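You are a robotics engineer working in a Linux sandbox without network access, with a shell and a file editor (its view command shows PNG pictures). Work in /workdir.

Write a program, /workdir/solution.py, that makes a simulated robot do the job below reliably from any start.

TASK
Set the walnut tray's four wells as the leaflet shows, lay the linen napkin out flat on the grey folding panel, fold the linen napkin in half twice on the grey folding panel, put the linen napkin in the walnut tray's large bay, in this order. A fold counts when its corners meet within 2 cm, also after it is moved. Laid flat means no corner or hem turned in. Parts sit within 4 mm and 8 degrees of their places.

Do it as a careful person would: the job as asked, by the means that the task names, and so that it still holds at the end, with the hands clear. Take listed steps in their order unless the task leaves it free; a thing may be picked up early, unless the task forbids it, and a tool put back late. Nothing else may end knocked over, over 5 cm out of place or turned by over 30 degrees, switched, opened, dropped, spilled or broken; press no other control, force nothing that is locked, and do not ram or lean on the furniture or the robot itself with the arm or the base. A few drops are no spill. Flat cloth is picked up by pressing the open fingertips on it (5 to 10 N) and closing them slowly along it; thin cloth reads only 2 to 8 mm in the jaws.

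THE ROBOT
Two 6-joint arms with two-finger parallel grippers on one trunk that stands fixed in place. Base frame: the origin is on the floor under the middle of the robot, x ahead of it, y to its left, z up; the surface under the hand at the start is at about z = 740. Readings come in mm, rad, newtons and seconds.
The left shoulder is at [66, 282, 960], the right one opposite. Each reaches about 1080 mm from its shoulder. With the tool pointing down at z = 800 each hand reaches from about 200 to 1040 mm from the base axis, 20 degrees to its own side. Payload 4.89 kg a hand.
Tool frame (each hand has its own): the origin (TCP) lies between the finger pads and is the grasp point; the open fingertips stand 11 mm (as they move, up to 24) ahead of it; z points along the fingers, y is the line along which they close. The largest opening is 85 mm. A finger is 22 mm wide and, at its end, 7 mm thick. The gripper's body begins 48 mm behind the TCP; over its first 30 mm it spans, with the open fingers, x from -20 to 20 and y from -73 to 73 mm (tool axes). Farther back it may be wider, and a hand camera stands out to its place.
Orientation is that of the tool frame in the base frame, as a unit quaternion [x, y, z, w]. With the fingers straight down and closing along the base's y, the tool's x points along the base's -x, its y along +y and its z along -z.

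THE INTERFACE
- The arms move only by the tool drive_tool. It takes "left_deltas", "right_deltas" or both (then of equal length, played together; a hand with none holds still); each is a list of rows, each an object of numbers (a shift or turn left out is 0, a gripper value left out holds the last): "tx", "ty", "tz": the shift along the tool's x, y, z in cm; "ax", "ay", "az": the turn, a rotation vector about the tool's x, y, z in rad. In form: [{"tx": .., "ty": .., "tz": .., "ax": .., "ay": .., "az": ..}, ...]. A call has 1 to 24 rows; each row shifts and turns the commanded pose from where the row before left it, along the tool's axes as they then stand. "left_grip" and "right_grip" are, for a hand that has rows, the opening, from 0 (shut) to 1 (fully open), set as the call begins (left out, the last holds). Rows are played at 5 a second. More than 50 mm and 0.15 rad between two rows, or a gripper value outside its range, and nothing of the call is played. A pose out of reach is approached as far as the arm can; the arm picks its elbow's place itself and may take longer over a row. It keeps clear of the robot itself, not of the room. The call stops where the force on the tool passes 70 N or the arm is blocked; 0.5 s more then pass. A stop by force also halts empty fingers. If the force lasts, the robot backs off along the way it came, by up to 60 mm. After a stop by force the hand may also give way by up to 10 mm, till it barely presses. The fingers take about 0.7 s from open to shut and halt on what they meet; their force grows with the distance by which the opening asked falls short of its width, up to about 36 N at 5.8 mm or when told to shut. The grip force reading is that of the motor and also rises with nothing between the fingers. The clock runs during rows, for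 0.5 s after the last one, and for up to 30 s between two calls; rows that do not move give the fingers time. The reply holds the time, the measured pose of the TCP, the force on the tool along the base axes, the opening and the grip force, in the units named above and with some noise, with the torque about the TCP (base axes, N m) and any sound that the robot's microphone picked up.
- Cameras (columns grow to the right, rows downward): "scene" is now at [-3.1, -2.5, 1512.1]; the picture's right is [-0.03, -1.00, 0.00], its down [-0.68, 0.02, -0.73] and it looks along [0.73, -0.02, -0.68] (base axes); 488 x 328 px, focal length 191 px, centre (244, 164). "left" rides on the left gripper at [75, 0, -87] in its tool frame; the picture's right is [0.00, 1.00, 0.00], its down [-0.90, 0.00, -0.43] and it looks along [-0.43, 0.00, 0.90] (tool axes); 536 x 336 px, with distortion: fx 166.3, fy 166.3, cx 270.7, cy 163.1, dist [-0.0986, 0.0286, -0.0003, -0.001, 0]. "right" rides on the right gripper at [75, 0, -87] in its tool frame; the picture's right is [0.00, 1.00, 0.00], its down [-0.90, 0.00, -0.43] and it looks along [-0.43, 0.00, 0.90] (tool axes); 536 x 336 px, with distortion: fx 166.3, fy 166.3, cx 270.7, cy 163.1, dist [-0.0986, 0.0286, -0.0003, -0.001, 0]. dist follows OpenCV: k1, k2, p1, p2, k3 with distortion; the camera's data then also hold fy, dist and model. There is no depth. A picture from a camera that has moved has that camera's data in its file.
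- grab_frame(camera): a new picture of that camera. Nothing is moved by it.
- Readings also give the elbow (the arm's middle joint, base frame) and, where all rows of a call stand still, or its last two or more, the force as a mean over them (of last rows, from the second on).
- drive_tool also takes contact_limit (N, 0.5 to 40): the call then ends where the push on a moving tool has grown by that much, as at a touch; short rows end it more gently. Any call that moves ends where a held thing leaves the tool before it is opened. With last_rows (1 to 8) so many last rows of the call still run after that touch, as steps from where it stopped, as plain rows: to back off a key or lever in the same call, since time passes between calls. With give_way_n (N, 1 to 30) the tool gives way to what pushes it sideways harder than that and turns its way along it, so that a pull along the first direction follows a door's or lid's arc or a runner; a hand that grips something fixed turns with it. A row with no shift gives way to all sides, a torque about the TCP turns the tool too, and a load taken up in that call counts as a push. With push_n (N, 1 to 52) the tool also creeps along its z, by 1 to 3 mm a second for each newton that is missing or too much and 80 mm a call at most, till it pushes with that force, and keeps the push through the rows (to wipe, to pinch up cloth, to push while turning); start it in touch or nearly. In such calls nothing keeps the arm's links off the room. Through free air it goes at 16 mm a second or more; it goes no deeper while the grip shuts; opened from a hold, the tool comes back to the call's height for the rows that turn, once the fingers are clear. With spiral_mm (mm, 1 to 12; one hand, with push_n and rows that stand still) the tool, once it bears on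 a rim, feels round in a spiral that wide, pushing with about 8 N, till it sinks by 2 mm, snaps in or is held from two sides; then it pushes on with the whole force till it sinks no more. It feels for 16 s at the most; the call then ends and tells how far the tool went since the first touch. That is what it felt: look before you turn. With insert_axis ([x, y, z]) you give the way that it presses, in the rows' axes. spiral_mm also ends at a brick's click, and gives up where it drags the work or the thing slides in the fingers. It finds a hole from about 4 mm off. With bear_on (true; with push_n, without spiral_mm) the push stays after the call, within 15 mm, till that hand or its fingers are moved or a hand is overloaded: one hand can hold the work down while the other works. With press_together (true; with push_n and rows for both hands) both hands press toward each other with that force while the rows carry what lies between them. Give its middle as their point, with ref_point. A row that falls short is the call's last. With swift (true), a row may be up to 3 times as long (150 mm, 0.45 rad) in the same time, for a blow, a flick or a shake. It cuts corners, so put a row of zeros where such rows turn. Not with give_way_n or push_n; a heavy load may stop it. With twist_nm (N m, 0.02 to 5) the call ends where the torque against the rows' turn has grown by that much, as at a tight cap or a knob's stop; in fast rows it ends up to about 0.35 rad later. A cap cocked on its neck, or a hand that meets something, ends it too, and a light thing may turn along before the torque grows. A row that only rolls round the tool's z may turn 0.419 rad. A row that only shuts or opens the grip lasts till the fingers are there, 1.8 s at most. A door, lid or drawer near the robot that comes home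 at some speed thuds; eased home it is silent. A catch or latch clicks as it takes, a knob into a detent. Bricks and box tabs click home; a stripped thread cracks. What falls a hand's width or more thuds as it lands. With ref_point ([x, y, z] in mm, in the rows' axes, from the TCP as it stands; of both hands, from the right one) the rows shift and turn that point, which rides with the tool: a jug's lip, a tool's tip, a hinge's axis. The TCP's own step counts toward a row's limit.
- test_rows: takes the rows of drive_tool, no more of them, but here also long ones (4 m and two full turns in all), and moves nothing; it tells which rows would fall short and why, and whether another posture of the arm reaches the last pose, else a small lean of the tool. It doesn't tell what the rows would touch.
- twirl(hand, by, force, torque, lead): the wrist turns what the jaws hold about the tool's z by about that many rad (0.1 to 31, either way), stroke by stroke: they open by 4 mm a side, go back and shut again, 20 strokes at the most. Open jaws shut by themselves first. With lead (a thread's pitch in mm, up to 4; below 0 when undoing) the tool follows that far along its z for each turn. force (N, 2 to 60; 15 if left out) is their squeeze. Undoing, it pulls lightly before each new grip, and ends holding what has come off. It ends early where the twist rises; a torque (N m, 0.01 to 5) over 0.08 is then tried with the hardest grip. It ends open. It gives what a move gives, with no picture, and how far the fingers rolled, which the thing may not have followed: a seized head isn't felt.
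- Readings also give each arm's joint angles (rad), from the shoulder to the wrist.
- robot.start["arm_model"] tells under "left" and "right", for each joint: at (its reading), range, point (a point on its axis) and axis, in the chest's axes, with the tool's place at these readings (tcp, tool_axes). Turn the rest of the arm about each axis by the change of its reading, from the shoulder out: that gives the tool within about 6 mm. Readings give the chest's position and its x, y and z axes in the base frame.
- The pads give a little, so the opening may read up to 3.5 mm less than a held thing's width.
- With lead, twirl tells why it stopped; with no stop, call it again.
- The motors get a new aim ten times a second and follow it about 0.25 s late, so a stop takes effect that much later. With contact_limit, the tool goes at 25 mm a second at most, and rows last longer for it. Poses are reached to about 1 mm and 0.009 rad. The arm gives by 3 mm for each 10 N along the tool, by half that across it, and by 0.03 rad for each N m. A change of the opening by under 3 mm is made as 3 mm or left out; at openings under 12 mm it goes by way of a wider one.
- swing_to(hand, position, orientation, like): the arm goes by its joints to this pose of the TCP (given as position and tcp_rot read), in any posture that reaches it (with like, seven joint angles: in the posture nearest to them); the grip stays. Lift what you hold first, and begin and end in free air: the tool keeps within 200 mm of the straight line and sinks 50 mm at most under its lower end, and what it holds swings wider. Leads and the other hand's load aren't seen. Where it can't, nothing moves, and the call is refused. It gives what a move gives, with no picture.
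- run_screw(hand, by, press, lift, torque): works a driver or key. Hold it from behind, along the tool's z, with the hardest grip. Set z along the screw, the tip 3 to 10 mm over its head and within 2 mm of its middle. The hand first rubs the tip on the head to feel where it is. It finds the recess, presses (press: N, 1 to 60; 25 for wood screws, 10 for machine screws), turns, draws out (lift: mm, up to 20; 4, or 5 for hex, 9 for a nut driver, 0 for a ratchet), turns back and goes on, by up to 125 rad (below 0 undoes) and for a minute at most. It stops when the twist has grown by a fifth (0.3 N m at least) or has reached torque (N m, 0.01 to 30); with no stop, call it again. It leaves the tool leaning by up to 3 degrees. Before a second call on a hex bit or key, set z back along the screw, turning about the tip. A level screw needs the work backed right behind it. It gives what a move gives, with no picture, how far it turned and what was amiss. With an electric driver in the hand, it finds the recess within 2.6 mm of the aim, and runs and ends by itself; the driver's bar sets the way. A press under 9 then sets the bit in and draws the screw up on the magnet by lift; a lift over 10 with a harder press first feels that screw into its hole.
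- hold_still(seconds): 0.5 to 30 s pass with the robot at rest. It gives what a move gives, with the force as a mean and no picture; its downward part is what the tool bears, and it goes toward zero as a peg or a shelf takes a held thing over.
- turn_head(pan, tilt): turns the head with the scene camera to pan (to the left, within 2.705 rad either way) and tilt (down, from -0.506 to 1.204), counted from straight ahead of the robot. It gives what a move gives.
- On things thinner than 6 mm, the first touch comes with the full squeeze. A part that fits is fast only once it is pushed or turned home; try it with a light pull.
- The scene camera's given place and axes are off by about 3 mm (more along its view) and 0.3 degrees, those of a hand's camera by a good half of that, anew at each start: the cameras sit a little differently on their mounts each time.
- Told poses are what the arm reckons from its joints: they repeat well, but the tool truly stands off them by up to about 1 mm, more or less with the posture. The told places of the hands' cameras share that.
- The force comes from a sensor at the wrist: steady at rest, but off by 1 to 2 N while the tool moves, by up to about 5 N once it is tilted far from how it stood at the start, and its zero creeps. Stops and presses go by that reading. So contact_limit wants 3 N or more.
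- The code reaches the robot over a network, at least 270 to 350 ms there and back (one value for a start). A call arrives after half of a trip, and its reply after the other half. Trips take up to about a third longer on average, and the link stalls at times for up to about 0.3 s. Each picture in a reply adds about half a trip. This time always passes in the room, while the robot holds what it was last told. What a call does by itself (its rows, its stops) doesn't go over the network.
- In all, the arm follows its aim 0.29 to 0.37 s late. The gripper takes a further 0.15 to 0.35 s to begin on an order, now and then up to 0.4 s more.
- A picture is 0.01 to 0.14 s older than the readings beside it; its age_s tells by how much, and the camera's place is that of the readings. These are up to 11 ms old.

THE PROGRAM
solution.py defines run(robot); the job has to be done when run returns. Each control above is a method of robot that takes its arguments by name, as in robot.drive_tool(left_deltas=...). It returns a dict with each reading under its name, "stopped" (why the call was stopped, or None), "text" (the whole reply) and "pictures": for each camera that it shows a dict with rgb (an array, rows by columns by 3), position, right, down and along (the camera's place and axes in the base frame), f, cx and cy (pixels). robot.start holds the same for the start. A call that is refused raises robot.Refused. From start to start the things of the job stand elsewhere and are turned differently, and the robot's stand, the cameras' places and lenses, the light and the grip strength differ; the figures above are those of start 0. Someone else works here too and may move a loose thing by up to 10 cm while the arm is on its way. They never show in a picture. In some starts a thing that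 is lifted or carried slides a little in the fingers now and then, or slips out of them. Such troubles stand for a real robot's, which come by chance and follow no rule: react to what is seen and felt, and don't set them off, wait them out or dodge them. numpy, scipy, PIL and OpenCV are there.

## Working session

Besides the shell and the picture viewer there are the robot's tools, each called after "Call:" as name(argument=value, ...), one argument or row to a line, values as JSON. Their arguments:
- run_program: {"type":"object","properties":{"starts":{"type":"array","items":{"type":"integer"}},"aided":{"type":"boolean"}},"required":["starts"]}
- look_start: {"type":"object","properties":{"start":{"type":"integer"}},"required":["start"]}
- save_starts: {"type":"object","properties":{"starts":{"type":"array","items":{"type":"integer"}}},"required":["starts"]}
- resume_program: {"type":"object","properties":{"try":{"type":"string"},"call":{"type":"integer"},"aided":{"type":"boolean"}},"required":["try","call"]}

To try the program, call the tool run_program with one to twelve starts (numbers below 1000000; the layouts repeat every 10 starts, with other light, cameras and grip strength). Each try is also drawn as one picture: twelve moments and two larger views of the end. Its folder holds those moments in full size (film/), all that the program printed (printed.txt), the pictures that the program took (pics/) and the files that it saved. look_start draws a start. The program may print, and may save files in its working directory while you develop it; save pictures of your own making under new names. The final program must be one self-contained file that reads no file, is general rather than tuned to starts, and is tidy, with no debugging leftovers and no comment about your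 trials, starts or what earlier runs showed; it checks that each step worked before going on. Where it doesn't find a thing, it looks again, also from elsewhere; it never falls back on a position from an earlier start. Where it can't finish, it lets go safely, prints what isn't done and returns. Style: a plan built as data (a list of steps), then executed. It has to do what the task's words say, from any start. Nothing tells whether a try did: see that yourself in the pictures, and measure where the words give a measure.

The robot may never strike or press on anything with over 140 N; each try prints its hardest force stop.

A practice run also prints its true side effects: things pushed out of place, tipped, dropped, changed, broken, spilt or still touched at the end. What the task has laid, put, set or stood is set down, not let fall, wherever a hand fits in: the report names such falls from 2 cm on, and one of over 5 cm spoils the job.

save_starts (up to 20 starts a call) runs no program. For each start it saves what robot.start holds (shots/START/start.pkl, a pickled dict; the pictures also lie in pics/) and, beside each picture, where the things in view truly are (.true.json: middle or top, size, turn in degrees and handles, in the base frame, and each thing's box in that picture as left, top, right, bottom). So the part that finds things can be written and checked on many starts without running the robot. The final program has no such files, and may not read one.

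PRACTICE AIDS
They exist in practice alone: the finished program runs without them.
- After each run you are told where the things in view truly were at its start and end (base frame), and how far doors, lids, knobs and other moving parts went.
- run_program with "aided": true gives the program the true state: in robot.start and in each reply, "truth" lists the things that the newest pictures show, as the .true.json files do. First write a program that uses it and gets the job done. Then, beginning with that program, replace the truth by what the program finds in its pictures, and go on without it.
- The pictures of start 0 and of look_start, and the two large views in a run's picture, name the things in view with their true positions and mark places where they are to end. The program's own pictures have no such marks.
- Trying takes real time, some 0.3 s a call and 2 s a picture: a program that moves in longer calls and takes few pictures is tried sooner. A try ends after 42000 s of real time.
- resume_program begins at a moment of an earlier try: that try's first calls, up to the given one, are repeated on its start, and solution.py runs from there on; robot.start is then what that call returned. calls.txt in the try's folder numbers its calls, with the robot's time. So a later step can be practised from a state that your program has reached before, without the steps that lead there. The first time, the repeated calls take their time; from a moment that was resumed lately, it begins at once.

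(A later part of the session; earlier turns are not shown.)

```bash
cd /workdir && python3 -c "
import cv2,numpy as np
ims=[]
for s in [0,3,6,8,9,14]:
    im=cv2.imread(f'shots/{s}/pics/000_left.png')
    im=im[40:270,140:400]
    im=cv2.resize(im,None,fx=2.5,fy=2.5,interpolation=cv2.INTER_CUBIC)
    cv2.putText(im,str(s),(5,25),0,1,(0,255,0),2)
    ims.append(im)
cv2.imwrite('tmp/a.png',np.vstack([np.hstack(ims[i:i+3]) for i in range(0,6,3)]))
import scipy; print(np.__version__,scipy.__version__,cv2.__version__)
"; python3 -c "import matplotlib" ; python3 -c "import mujoco"
```

```text
2.3.5 1.16.1 4.12.0Traceback (most recent call last):
  File "<string>", line 1, in <module>
    import matplotlib
ModuleNotFoundError: No module named 'matplotlib'
```

View /workdir/tmp/a.png

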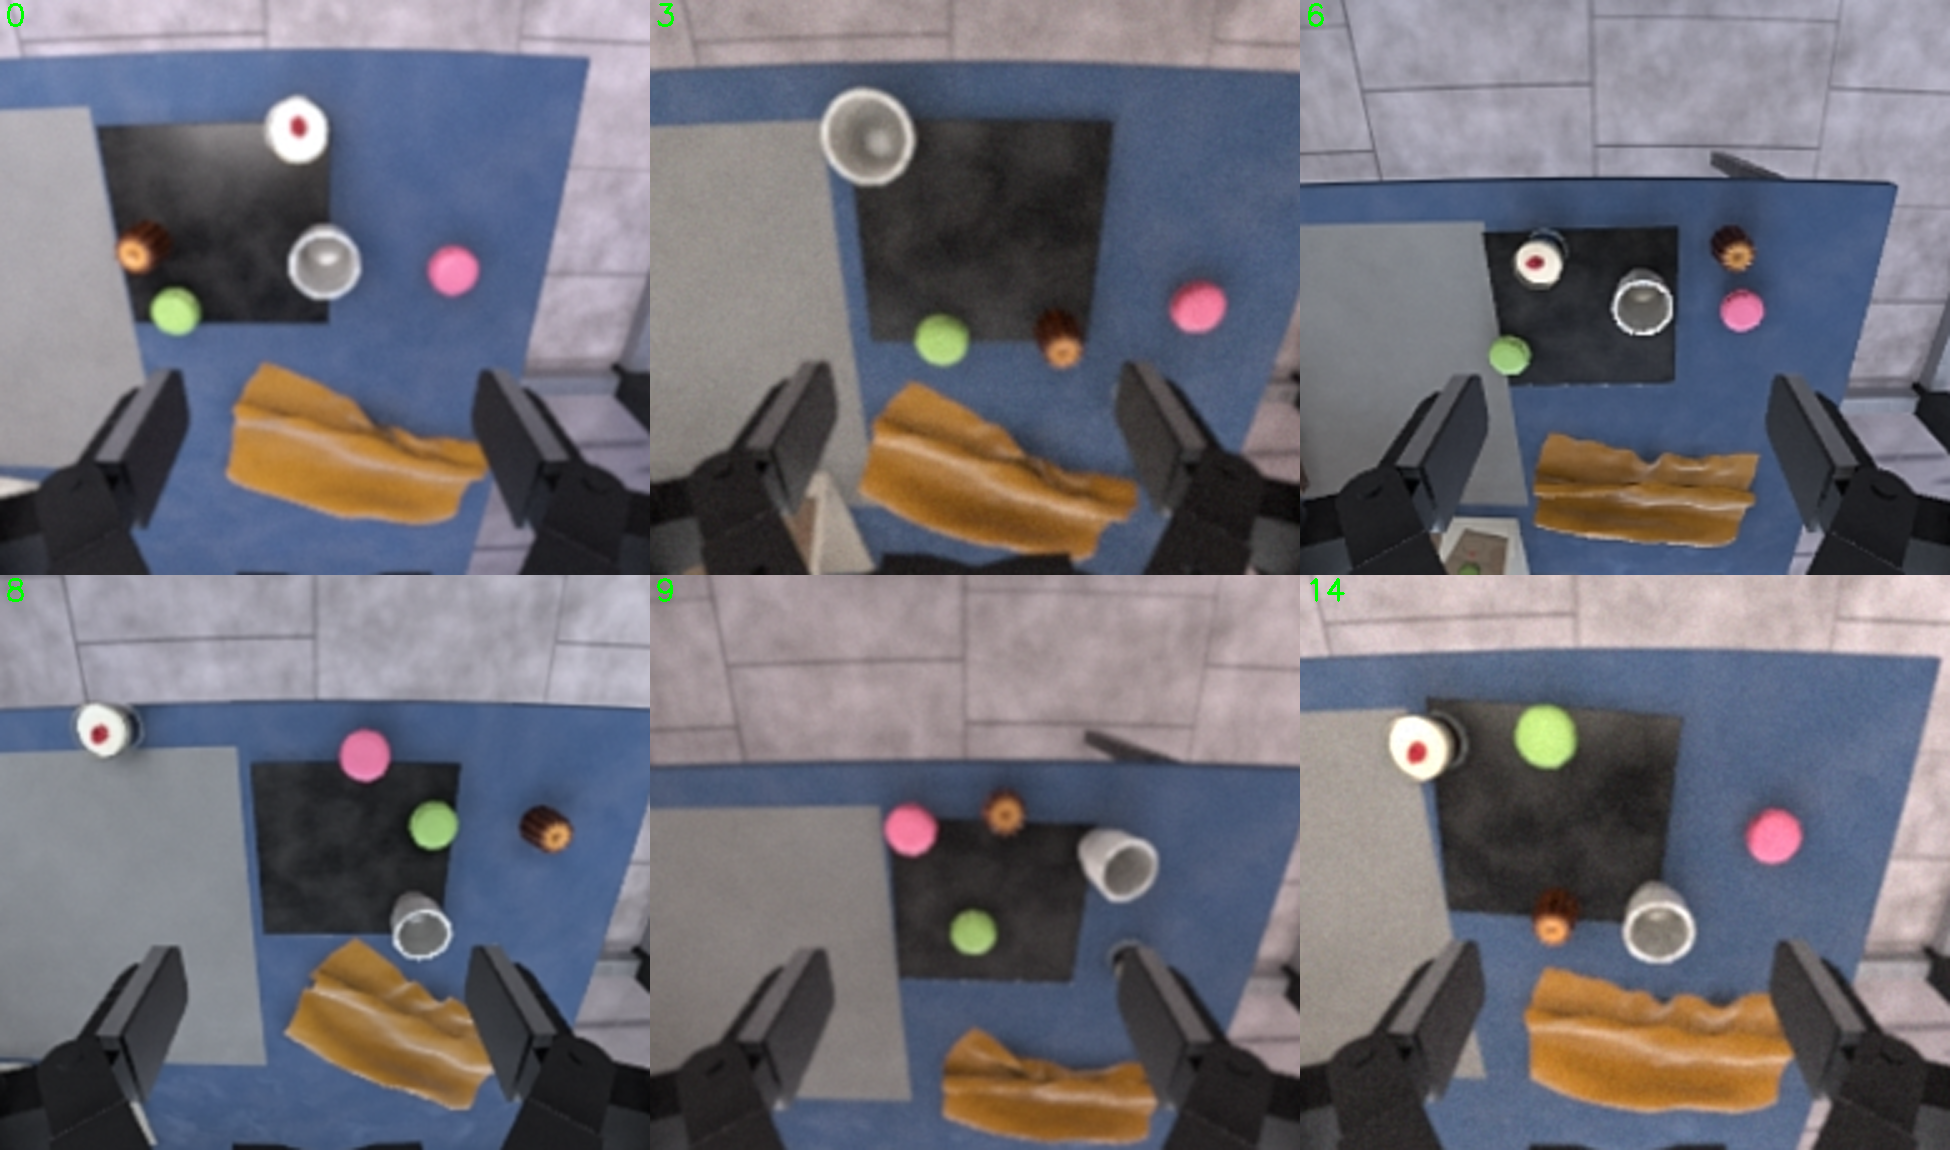

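Call:
run_program(
  starts=[0],
  aided=true,
)

```text
start 0: the program ran to its end; ended at 20 s after 18 calls; force stops 0; side effects: none; picture: runs/003_start0/film.png
truly, at the start (base frame, mm): walnut tray middle [814.0, -429.0, 748.0], turned 92.0 degrees; espresso tumbler middle [742.0, 311.0, 773.0], turned -92.0 degrees; mousse glass middle [641.0, 291.0, 771.0], turned -137.0 degrees; fluted cake middle [738.0, 148.0, 765.0], turned -48.0 degrees; pistachio macaron middle [805.0, 165.0, 756.0], turned -179.0 degrees; raspberry macaron middle [764.0, 431.0, 751.0], turned -95.0 degrees; linen napkin middle [1008.0, 349.0, 749.0], its own corners [[986.0, 214.0, 741.0], [872.0, 244.0, 742.0], [1000.0, 499.0, 777.0], [1082.0, 463.0, 741.0]], 45% lying open; grey folding panel top [830.0, -100.0, 740.0], turned 0.0 degrees; walnut tray's large bay top [776.0, -431.0, 747.0], turned 92.0 degrees; slate platter middle [730.0, 215.0, 742.0], turned -90.0 degrees
truly, at the end (base frame, mm): walnut tray middle [814.0, -429.0, 748.0], turned 92.0 degrees; espresso tumbler middle [742.0, 311.0, 773.0], turned -92.0 degrees; mousse glass middle [641.0, 291.0, 771.0], turned -137.0 degrees; fluted cake middle [738.0, 148.0, 765.0], turned -48.0 degrees; pistachio macaron middle [805.0, 165.0, 756.0], turned -179.0 degrees; raspberry macaron middle [764.0, 431.0, 751.0], turned -95.0 degrees; linen napkin middle [1008.0, 349.0, 749.0], its own corners [[986.0, 214.0, 741.0], [872.0, 244.0, 742.0], [1000.0, 499.0, 777.0], [1082.0, 463.0, 741.0]], 45% lying open; grey folding panel top [830.0, -100.0, 740.0], turned 0.0 degrees; walnut tray's large bay top [776.0, -430.0, 747.0], turned 92.0 degrees; slate platter middle [730.0, 215.0,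 742.0], turned -90.0 degrees; leaflet middle [1143.0, -233.0, 873.0], turned -97.0 degrees
eft_contact_force: [-0.1, 0.6, 0.5]
left_wrist_torque: [-0.09, -0.01, 0.01]
left_opening: 85.3
left_gripper_force: 0.1
left_joint angles: [-0.059, 0.648, 0.0, 1.201, 1.847, 1.571, -0.059]
left_elbow: [316.0, 427.9, 1299.1]
right_position: [799.6, -200.3, 980.1]
right_tcp_rot: [0.0, 0.866, 0.002, 0.499]
right_contact_force: [0.1, 0.8, 0.9]
right_wrist_torque: [-0.11, 0.08, -0.08]
right_opening: 85.3
right_gripper_force: 0.2
right_joint angles: [0.157, 0.616, 0.0, 1.794, 3.451, 1.703, 0.082]
right_elbow: [301.1, -375.2, 1307.0]
left joints allow a turn about the tool's z of: [2.967, -2.967]
right joints allow a turn about the tool's z of: [2.967, -3.142]
chest position: [0.1, 0.2, 960.0]
chest axes: [[1.0, 0.0, 0.0], [0.0, 1.0, 0.0], [0.0, 0.0, 1.0]]
head pan, tilt: [-0.03, 0.749]
dict_keys(['stopped', 'text', 'clock', 'left_position', 'left_tcp_rot', 'left_contact_force', 'left_wrist_torque', 'left_opening', 'left_gripper_force', 'left_joint angles', 'left_elbow', 'right_position', 'right_tcp_rot', 'right_contact_force', 'right_wrist_torque', 'right_opening', 'right_gripper_force', 'right_joint angles', 'right_elbow', "left joints allow a turn about the tool's z of", "right joints allow a turn about the tool's z of", 'chest position', 'chest axes', 'head pan, tilt', 'truth', 'pictures']) dict_keys([]) 1.6511344909667969
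taken dict_keys(['stopped', 'text', 'taken', 'truth', 'pictures'])
left at [959.5 330.8 899.2] err [-0.5  0.8 -0.8] 0.005 F [0.3, -0.2, -1.5] op 85.3 t 5.2
right at [ 899.8 -200.5  929.1] err [-0.2 -0.5 -0.9] 0.003 F [0.5, -0.3, 1.2] op 85.3 t 5.2
STOP stopped in row 3 (right hand): the arm was blocked; the commanded pose is now the measured one
left at [978.8 431.1 828.3] err [-1.2  1.1 -1.7] 0.006 F [0.0, 0.0, -0.6] op 85.3 t 10.1
right at [ 929.1 -279.5  999.7] err [-0.9  0.5 -0.3] 0.004 F [-0.7, -1.0, 1.0] op 85.3 t 10.1
left at [979.2 230.7 828.4] err [-0.8  0.7 -1.6] 0.006 F [1.0, 0.3, -1.0] op 85.3 t 14.8
right at [ 849.3 -429.6  949.6] err [-0.7  0.4 -0.4] 0.005 F [0.4, -0.9, 0.2] op 85.3 t 14.8
left at [699.7 330.2 899.6] err [-0.3  0.2 -0.4] 0.0 F [0.3, 0.3, 0.1] op 85.3 t 18.3
right at [ 929.4 -429.   830.1] err [-0.6  1.   0.1] 0.004 F [0.4, -0.7, 0.4] op 85.3 t 18.3
left hand would fall short: row 1 (row 1: joint 3 at its end (1 is at the shoulder); short by 138.0 mm and 0.0 rad; no clear posture reaches the last pose from here) dict_keys(['stopped', 'text', 'left hand would fall short', 'truth', 'pictures'])
16.546594381332397
```

```bash
cd /workdir && ls -R runs/003_start0 | head -60; cat runs/003_start0/calls.txt | cut -c1-300 | head -30; head -c 600 runs/003_start0/printed.txt
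```

```text
runs/003_start0:
calls.txt
film
film.png
pics
printed.txt
solution.py

runs/003_start0/film:
00_0s.png
01_0s.png
02_5s.png
03_5s.png
04_5s.png
05_10s.png
06_10s.png
07_16s.png
08_16s.png
09_16s.png
10_20s.png
11_20s.png

runs/003_start0/pics:
000_left.json
000_left.png
000_right.json
000_right.png
000_scene.json
000_scene.png
002_right.json
002_right.png
005_right.json
005_right.png
006_left.json
006_left.png
008_right.json
008_right.png
009_left.json
009_left.png
011_right.json
011_right.png
013_left.json
013_left.png
015_right.json
015_right.png
016_left.json
016_left.png
019_right.json
019_right.png
020_left.json
020_left.png
1 2.7 s drive_tool
2 3.0 s grab_frame
3 5.2 s drive_tool
4 5.5 s grab_frame
5 6.0 s grab_frame
6 7.5 s drive_tool
7 7.8 s grab_frame
8 8.2 s grab_frame
9 10.1 s drive_tool
10 10.4 s grab_frame
11 10.9 s grab_frame
12 14.8 s drive_tool
13 15.1 s grab_frame
14 15.6 s grab_frame
15 18.3 s drive_tool
16 18.6 s grab_frame
17 19.1 s grab_frame
18 19.6 s test_rows
left at [800.1 330.3 949.7] err [ 0.1  0.3 -0.3] 0.0 F [-0.1, 0.6, 0.5] op 85.3 t 2.7
right at [ 799.6 -200.3  980.1] err [-0.4 -0.3  0.1] 0.004 F [0.1, 0.8, 0.9] op 85.3 t 2.7
clock: 2.7
left_position: [800.1, 330.3, 949.7]
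left_tcp_rot: [0.0, 1.0, 0.0, 0.0]
left_contact_force: [-0.1, 0.6, 0.5]
left_wrist_torque: [-0.09, -0.01, 0.01]
left_opening: 85.3
left_gripper_force: 0.1
left_joint angles: [-0.059, 0.648, 0.0, 1.201, 1.847, 1.571, -0.059]
left_elbow: [316.0, 427.9, 1299.1]
right_position: [799.6, -200.3, 980.1]
right_tcp_rot: [0.0, 0.866, 0.002, 0.499]
right_contact_force: [0.1, 0.8, 0.9
```

```bash
cd /workdir && cat > dev/mont.py <<'E'
import sys,cv2,numpy as np,os
def mont(files,out='tmp/a.png',cols=3,sc=1.2,crop=None,rot=False):
    ims=[]
    for f in files:
        im=cv2.imread(f) if isinstance(f,str) else f
        if crop: im=im[crop[1]:crop[3],crop[0]:crop[2]]
        if rot: im=im[::-1,::-1]
        im=cv2.resize(im,None,fx=sc,fy=sc,interpolation=cv2.INTER_CUBIC if sc>=1 else cv2.INTER_AREA)
        if isinstance(f,str): cv2.putText(im,os.path.basename(f)[:-4],(5,18),0,.6,(0,255,0),2)
        ims.append(im)
    H=max(i.shape[0] for i in ims);W=max(i.shape[1] for i in ims)
    ims=[cv2.copyMakeBorder(i,0,H-i.shape[0],0,W-i.shape[1],0) for i in ims]
    while len(ims)%cols: ims.append(ims[0]*0)
    cv2.imwrite(out,np.vstack([np.hstack(ims[i:i+cols]) for i in range(0,len(ims),cols)]))
if __name__=='__main__':
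    import argparse
    a=argparse.ArgumentParser();a.add_argument('files',nargs='+');a.add_argument('-o',default='tmp/a.png');a.add_argument('-c',type=int,default=3);a.add_argument('-s',type=float,default=1.2);a.add_argument('--crop',type=int,nargs=4);a.add_argument('--rot',action='store_true')
    a=a.parse_args();mont(a.files,a.o,a.c,a.s,a.crop,a.rot)
E
P=runs/003_start0/pics; python3 dev/mont.py $P/005_right.png $P/011_right.png -c 1 -s 3.2 --crop 90 0 480 230 --rot -o tmp/a.png;  python3 dev/mont.py $P/006_left.png $P/009_left.png $P/013_left.png $P/016_left.png $P/015_right.png $P/019_right.png -c 2 -s 1.6 --rot -o tmp/b.png
```

```text
(no output)
```

View /workdir/tmp/a.png

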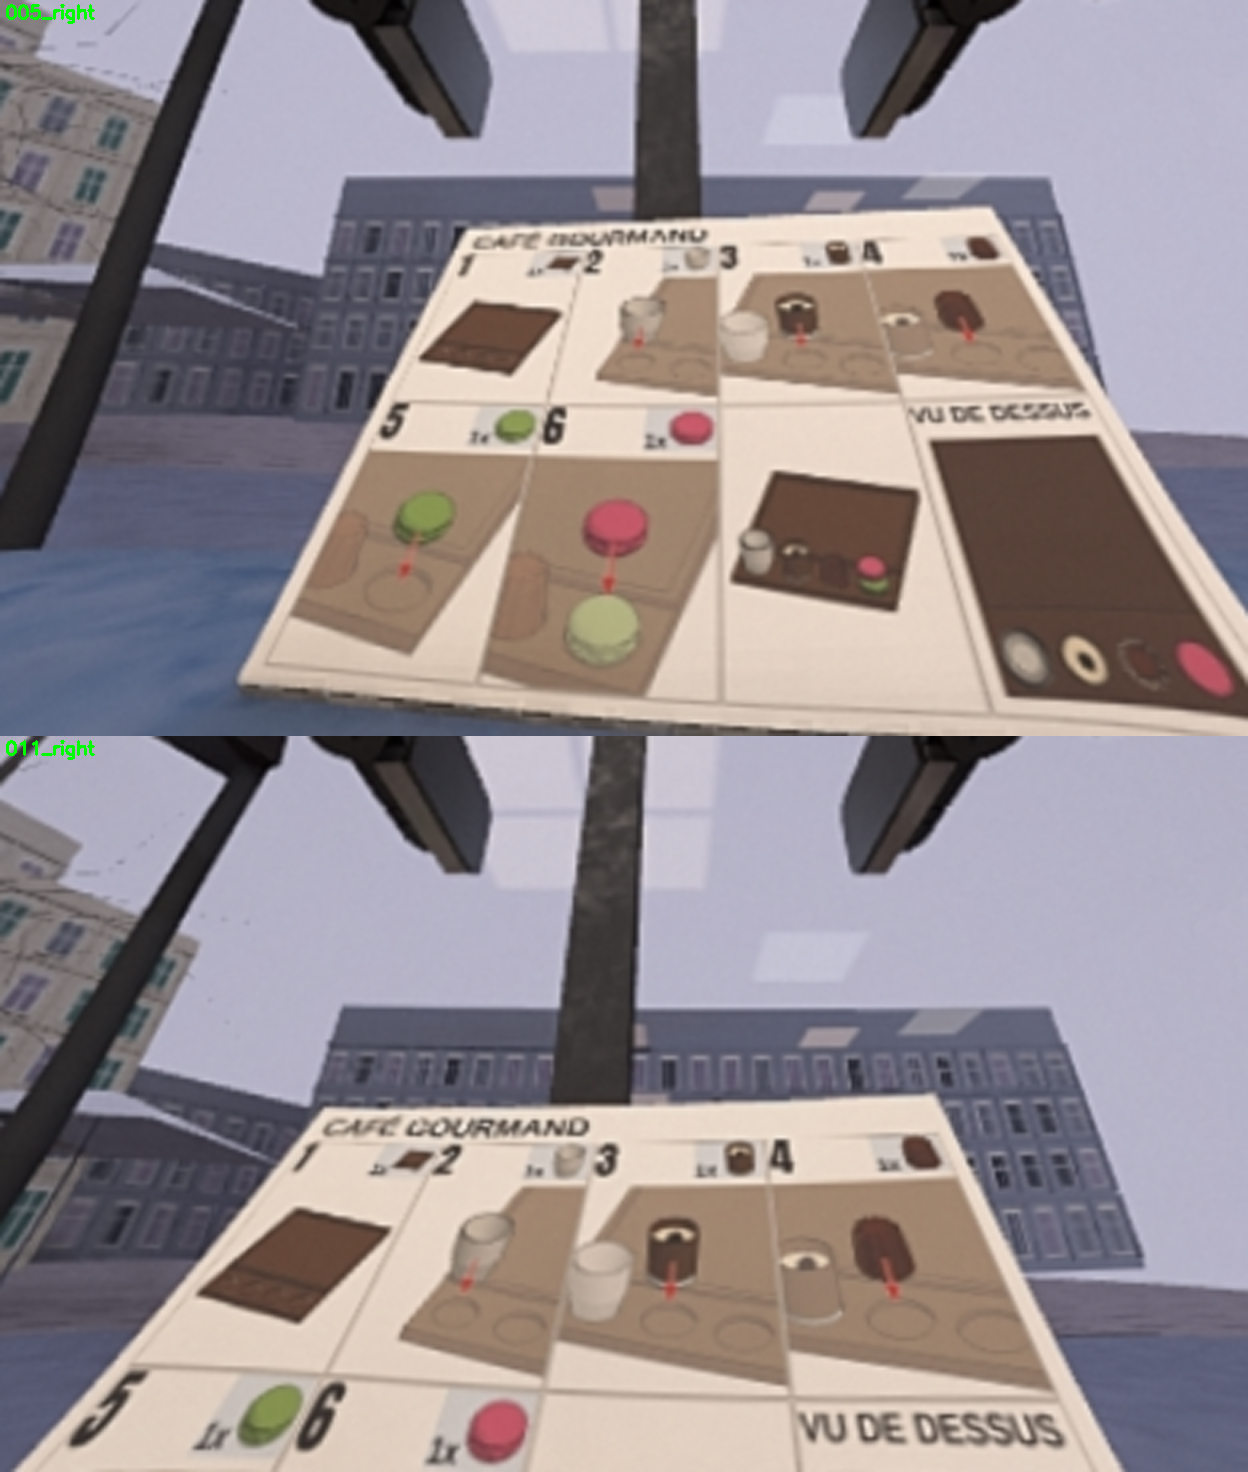

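View /workdir/tmp/b.png

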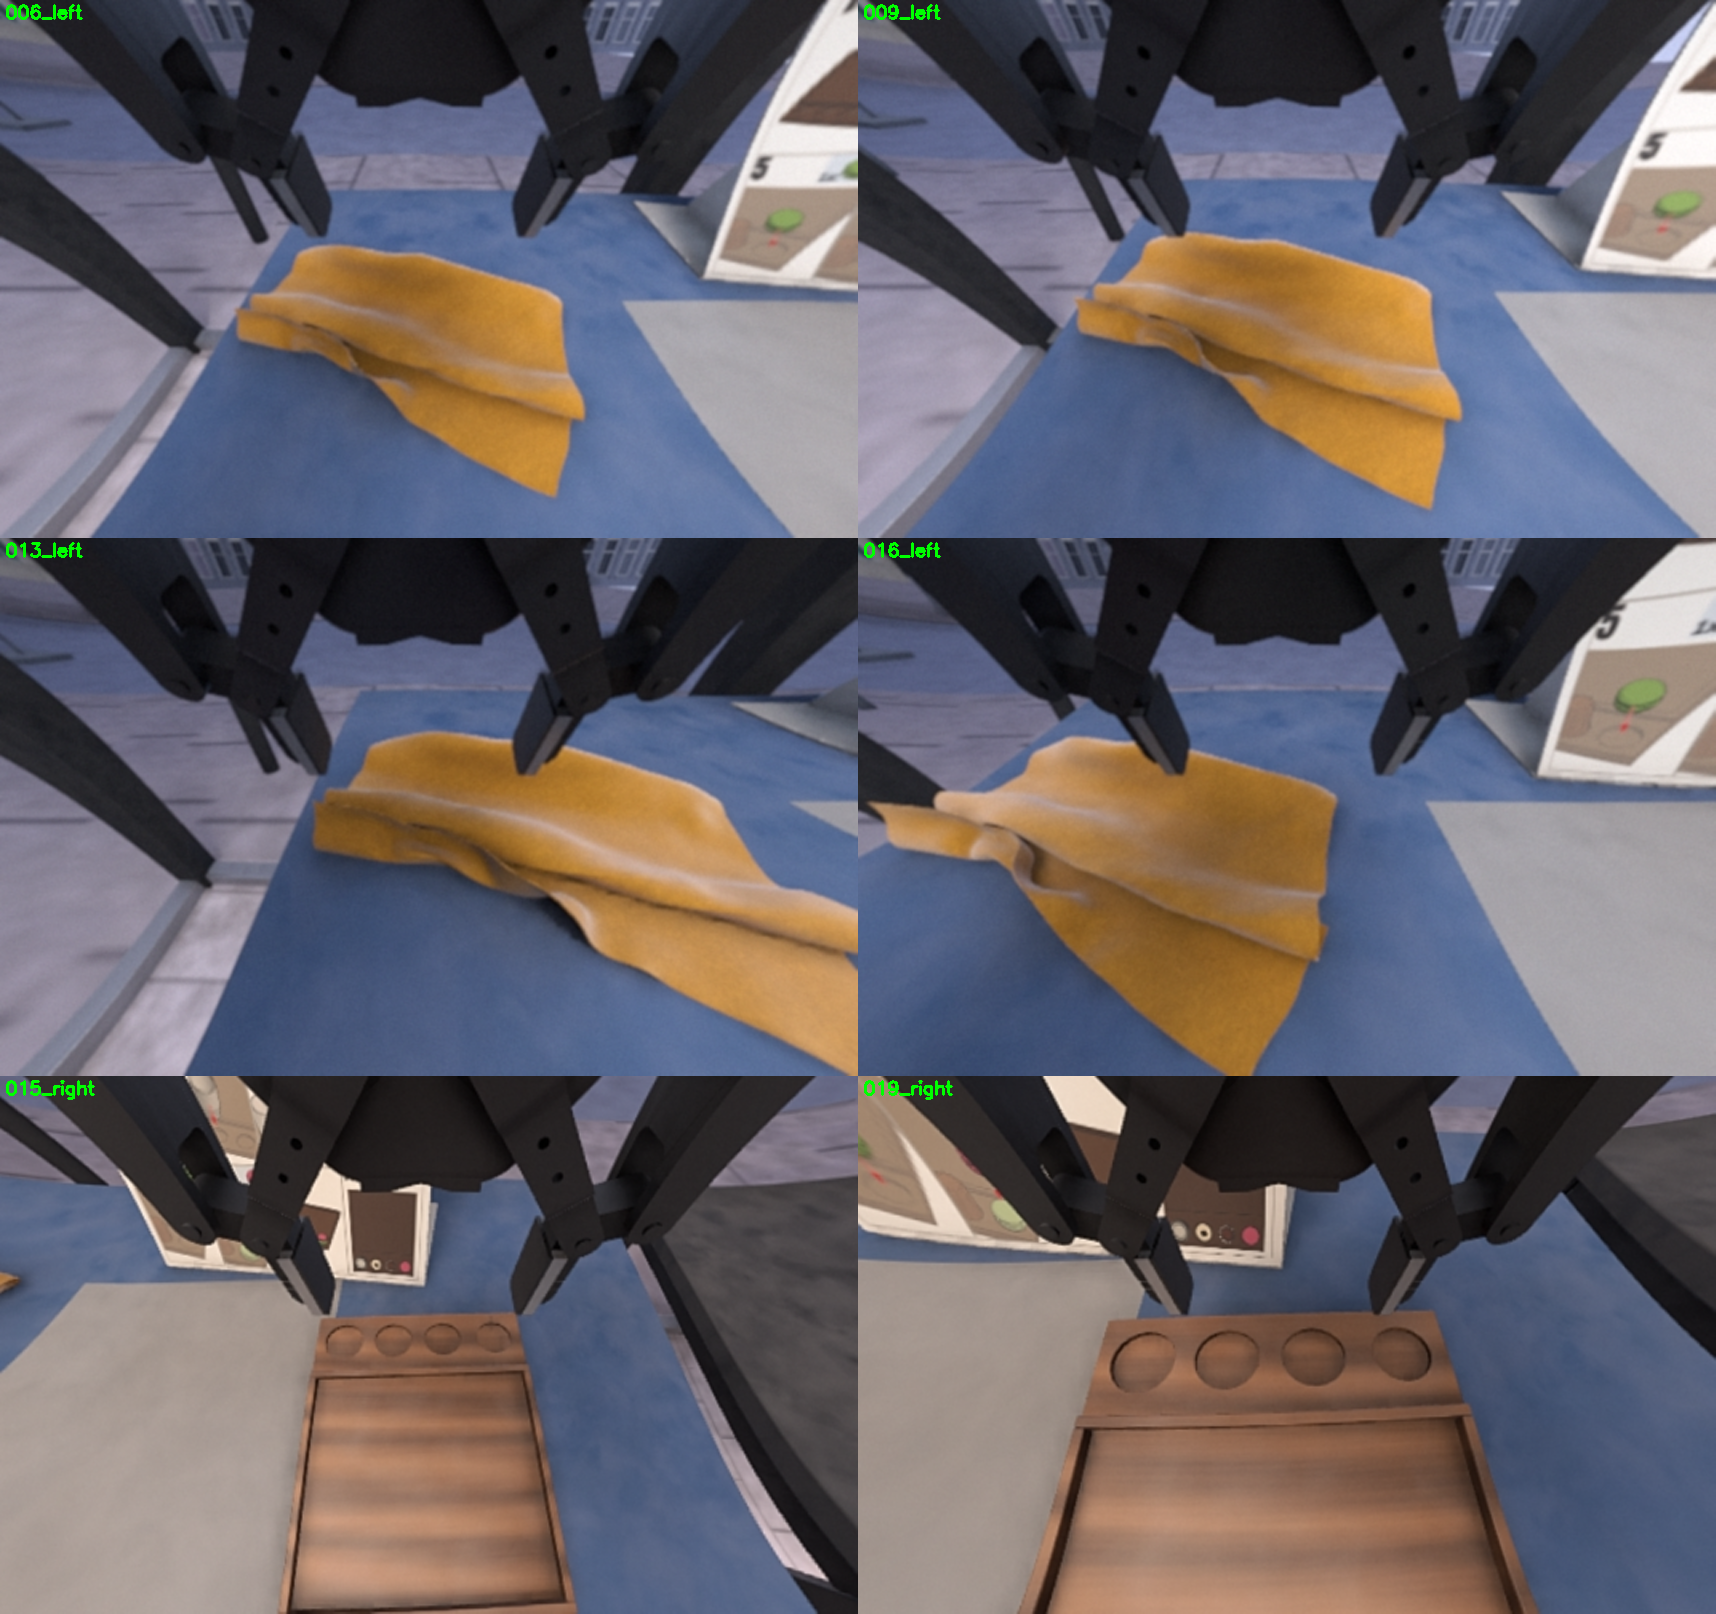

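```bash
cd /workdir && cat >> dev/lib0.py <<'E'

def tr(b,name='linen napkin'):
    T=b.last.get('truth')
    if isinstance(T,dict): T=T.get('things')
    for t in T or []:
        if t['name']==name: return t
def show(b,tag,cams=('scene',)):
    for c in cams:
        r=b.pic(c)
        T=r.get('truth'); T=T.get('things') if isinstance(T,dict) else T
        n=[t for t in T or [] if t['name']=='linen napkin']
        cv2.imwrite(f'v_{tag}_{c}.png', r['pictures'][c]['rgb'][...,::-1])
        if n: b.nap=n[0]
    print(tag, {k:v for k,v in b.nap.items() if k in('own_corners','lies_open','top_z','centre')})
    return b.nap
def rd(b,h,tag=''):
    l=b.last
    print(tag,h,l[h+'_position'],'F',l[h+'_contact_force'],'op',l[h+'_opening'],'gf',l[h+'_gripper_force'],'t',l['clock'],l['stopped'])
E
cat > dev/e2.py <<'E'
def run(robot):
    b=Bot(robot)
    t=time.time()
    n=show(b,'00')
    C=np.array(n['own_corners']); A=C[1]; u=(C[2]-A)[:2]; u/=np.linalg.norm(u); v=np.array([u[1],-u[0]])
    yaw=math.degrees(math.atan2(u[1],u[0]))-90
    p=A[:2]+25*u+18*v
    R=ori(yaw)
    b.move(left=((*p,800),R), right=((820,80,830),ori(60,25,60)), grip=None)
    b.move(left=((*p,785),R), grip=40/85)
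    show(b,'01',('left','right'))
    b.move(left=((*p,750),R), step=5, contact_limit=4); rd(b,'left','touch')
    b.last=robot.drive_tool(left_deltas=[{}]*5,push_n=7); rd(b,'left','push')
    show(b,'02',('left','right'))
    for k,g in enumerate((30,20,10,0)):
        b.last=robot.drive_tool(left_deltas=[{}]*4,push_n=7,left_grip=g/85); rd(b,'left',f'close{g}')
        show(b,f'03{k}',('left',))
    b.cmd['left']=b.meas('left')
    b.move(left=((*p,790),R), step=10); rd(b,'left')
    show(b,'04',('left','right'))
    b.move(left=((*p,900),R), step=20); rd(b,'left')
    show(b,'05',('left','right'))
    b.move(left=((850,244,1150),ori(yaw,30,0)), right=((700,0,950),ori(60,60,60)), step=20); rd(b,'left')
    show(b,'06',('left','right','scene'))
    print(time.time()-t)
E
cat dev/lib0.py dev/e2.py > solution.py
```

```text
(no output)
```

Call:
run_program(
  starts=[0],
  aided=true,
)

```text
start 0: the program ran to its end; ended at 37 s after 27 calls; force stops 0; side effects: linen napkin is still touched; picture: runs/004_start0/film.png
truly, at the start (base frame, mm): walnut tray middle [814.0, -429.0, 748.0], turned 92.0 degrees; espresso tumbler middle [742.0, 311.0, 773.0], turned -92.0 degrees; mousse glass middle [641.0, 291.0, 771.0], turned -137.0 degrees; fluted cake middle [738.0, 148.0, 765.0], turned -48.0 degrees; pistachio macaron middle [805.0, 165.0, 756.0], turned -179.0 degrees; raspberry macaron middle [764.0, 431.0, 751.0], turned -95.0 degrees; linen napkin middle [1008.0, 349.0, 749.0], its own corners [[986.0, 214.0, 741.0], [872.0, 244.0, 742.0], [1000.0, 499.0, 777.0], [1082.0, 463.0, 741.0]], 45% lying open; grey folding panel top [830.0, -100.0, 740.0], turned 0.0 degrees; walnut tray's large bay top [776.0, -431.0, 747.0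], turned 92.0 degrees; slate platter middle [730.0, 215.0, 742.0], turned -90.0 degrees
truly, at the end (base frame, mm): walnut tray middle [814.0, -429.0, 748.0], turned 92.0 degrees; espresso tumbler middle [742.0, 311.0, 773.0], turned -92.0 degrees; mousse glass middle [641.0, 291.0, 771.0], turned -137.0 degrees; fluted cake middle [738.0, 148.0, 765.0], turned -48.0 degrees; pistachio macaron middle [805.0, 165.0, 756.0], turned -179.0 degrees; raspberry macaron middle [764.0, 431.0, 751.0], turned -95.0 degrees; linen napkin middle [883.0, 232.0, 948.0], its own corners [[829.0, 259.0, 883.0], [853.0, 246.0, 1105.0], [836.0, 273.0, 858.0], [935.0, 250.0, 758.0]], 13% lying open; grey folding panel top [830.0, -100.0, 740.0], turned 0.0 degrees; walnut tray's large bay top [776.0, -431.0, 747.0], turned 92.0 degrees; slate platter middle [730.0, 215.0, 742.0], turned -90.0 degrees
's line, as far along as the tool got
push left [899.1, 258.4, 763.4] F [-1.4, 0.2, 6.2] op 40.5 gf 0.3 t 10.3 None
02 {'centre': [1008.0, 349.0, 749.0], 'top_z': 779.0, 'own_corners': [[986.0, 214.0, 741.0], [873.0, 244.0, 740.0], [1000.0, 499.0, 777.0], [1082.0, 463.0, 741.0]], 'lies_open': 0.45}
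close30 left [899.6, 258.2, 764.8] F [0.4, 0.1, 7.1] op 28.6 gf 1.1 t 13.6 None
030 {'centre': [1008.0, 349.0, 749.0], 'top_z': 779.0, 'own_corners': [[987.0, 214.0, 741.0], [876.0, 249.0, 740.0], [1000.0, 499.0, 777.0], [1082.0, 463.0, 741.0]], 'lies_open': 0.45}
close20 left [899.8, 258.2, 765.3] F [-1.6, 0.5, 7.2] op 18.4 gf 0.4 t 16.2 None
031 {'centre': [1005.0, 349.0, 748.0], 'top_z': 779.0, 'own_corners': [[986.0, 214.0, 741.0], [878.0, 253.0, 740.0], [951.0, 512.0, 741.0], [1082.0, 463.0, 741.0]], 'lies_open': 0.49}
close10 left [899.6, 258.2, 765.2] F [0.1, 0.0, 7.2] op 9.5 gf 2.3 t 19.0 None
032 {'centre': [1004.0, 348.0, 748.0], 'top_z': 779.0, 'own_corners': [[986.0, 214.0, 741.0], [879.0, 255.0, 741.0], [951.0, 512.0, 741.0], [1082.0, 463.0, 741.0]], 'lies_open': 0.49}
close0 left [899.8, 258.0, 765.1] F [1.0, 0.4, 6.8] op 2.0 gf 11.3 t 26.1 None
033 {'centre': [1004.0, 348.0, 748.0], 'top_z': 779.0, 'own_corners': [[986.0, 214.0, 741.0], [879.0, 255.0, 741.0], [951.0, 512.0, 741.0], [1082.0, 463.0, 741.0]], 'lies_open': 0.49}
left at [899.1 258.3 785.7] err [-0.2  0.  -4.3] 0.006 F [0.1, 0.4, -0.1] op 2.0 t 28.0
 left [899.1, 258.3, 785.7] F [0.1, 0.4, -0.1] op 2.0 gf 11.5 t 28.0 None
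04 {'centre': [1004.0, 348.0, 749.0], 'top_z': 779.0, 'own_corners': [[986.0, 214.0, 741.0], [880.0, 260.0, 749.0], [951.0, 512.0, 741.0], [1082.0, 463.0, 741.0]], 'lies_open': 0.49}
left at [899.  258.  895.7] err [-0.3 -0.3 -4.3] 0.008 F [0.0, 0.5, 0.2] op 2.0 t 31.1
 left [899.0, 258.0, 895.7] F [0.0, 0.5, 0.2] op 2.0 gf 11.5 t 31.1 None
05 {'centre': [978.0, 318.0, 774.0], 'top_z': 884.0, 'own_corners': [[947.0, 222.0, 741.0], [881.0, 262.0, 859.0], [915.0, 471.0, 741.0], [1066.0, 433.0, 741.0]], 'lies_open': 0.46}
left at [ 851.6  244.1 1145.7] err [ 1.6  0.1 -4.3] 0.008 F [0.5, 0.4, -2.0] op 2.0 t 35.6
right at [699.4  -0.  950.3] err [-0.6 -0.   0.3] 0.006 F [1.4, 0.2, -1.1] op 85.3 t 35.6
 left [851.6, 244.1, 1145.7] F [0.5, 0.4, -2.0] op 2.0 gf 11.2 t 35.6 None
06 {'centre': [882.0, 230.0, 948.0], 'top_z': 1143.0, 'own_corners': [[832.0, 258.0, 883.0], [852.0, 246.0, 1105.0], [840.0, 271.0, 858.0], [928.0, 246.0, 758.0]], 'lies_open': 0.12}
91.62358856201172
```

```bash
cd /workdir && D=runs/004_start0; ls $D; head -c 2500 $D/printed.txt; python3 dev/mont.py $D/v_0[2-6]*png -c 3 -s 1.2 --rot
```

```text
calls.txt
film
film.png
pics
printed.txt
solution.py
v_00_scene.png
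v_01_left.png
v_01_right.png
v_02_left.png
v_02_right.png
v_030_left.png
v_031_left.png
v_032_left.png
v_033_left.png
v_04_left.png
v_04_right.png
v_05_left.png
v_05_right.png
v_06_left.png
v_06_right.png
v_06_scene.png
00 {'centre': [1008.0, 349.0, 749.0], 'top_z': 779.0, 'own_corners': [[986.0, 214.0, 741.0], [872.0, 244.0, 742.0], [1000.0, 499.0, 777.0], [1082.0, 463.0, 741.0]], 'lies_open': 0.45}
left at [899.  258.2 800.7] err [-0.3 -0.1  0.7] 0.004 F [0.3, 0.2, 0.6] op 85.3 t 3.2
right at [819.8  80.  830.6] err [-0.2  0.   0.6] 0.004 F [0.8, -0.3, 0.4] op 85.3 t 3.2
left at [898.6 258.6 785. ] err [-0.7  0.3  0. ] 0.001 F [-0.3, 0.0, 0.1] op 40.5 t 5.2
01 {'centre': [1008.0, 349.0, 749.0], 'top_z': 779.0, 'own_corners': [[986.0, 214.0, 741.0], [872.0, 244.0, 742.0], [1000.0, 499.0, 777.0], [1082.0, 463.0, 741.0]], 'lies_open': 0.45}
STOP stopped in row 7 (left hand): the force on the tool changed by as much as was asked; the commanded pose now lies on the row's line, as far along as the tool got
touch left [898.8, 258.4, 763.6] F [-0.1, -0.2, 1.5] op 40.5 gf 0.0 t 8.3 stopped in row 7 (left hand): the force on the tool changed by as much as was asked; the commanded pose now lies on the row's line, as far along as the tool got
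push left [899.1, 258.4, 763.4] F [-1.4, 0.2, 6.2] op 40.5 gf 0.3 t 10.3 None
02 {'centre': [1008.0, 349.0, 749.0], 'top_z': 779.0, 'own_corners': [[986.0, 214.0, 741.0], [873.0, 244.0, 740.0], [1000.0, 499.0, 777.0], [1082.0, 463.0, 741.0]], 'lies_open': 0.45}
close30 left [899.6, 258.2, 764.8] F [0.4, 0.1, 7.1] op 28.6 gf 1.1 t 13.6 None
030 {'centre': [1008.0, 349.0, 749.0], 'top_z': 779.0, 'own_corners': [[987.0, 214.0, 741.0], [876.0, 249.0, 740.0], [1000.0, 499.0, 777.0], [1082.0, 463.0, 741.0]], 'lies_open': 0.45}
close20 left [899.8, 258.2, 765.3] F [-1.6, 0.5, 7.2] op 18.4 gf 0.4 t 16.2 None
031 {'centre': [1005.0, 349.0, 748.0], 'top_z': 779.0, 'own_corners': [[986.0, 214.0, 741.0], [878.0, 253.0, 740.0], [951.0, 512.0, 741.0], [1082.0, 463.0, 741.0]], 'lies_open': 0.49}
close10 left [899.6, 258.2, 765.2] F [0.1, 0.0, 7.2] op 9.5 gf 2.3 t 19.0 None
032 {'centre': [1004.0, 348.0, 748.0], 'top_z': 779.0, 'own_corners': [[986.0, 214.0, 741.0], [879.0, 255.0, 741.0], [951.0, 512.0, 741.0], [1082.0, 463.0, 741.0]], 'lies_open': 0.49}
close0 left [899.8, 258.0, 765.1] F [1.0, 0.4, 6.8] op 2.0 gf 11.3 t 26.1 None
033 {'centre': [1004.0, 348.0, 748.0], 'top_z': 779.0, 'own_corners': [[986.0, 214.0, 741.0], [879.0, 255.0, 741.0], [951.0, 512.0, 741.0], [1082.0, 463.0, 741.0]], 'lies_open': 0.49}
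left at [899.1 258.3 785.7] err [-0.2  0.  -4.3] 0.006 F [0.1, 0.4, -0.1] op 2.0 t 28.0
 left [899.1, 258.3, 785.7] F [0.1, 0.4, -0.1] op 2.0 gf 11.5
```

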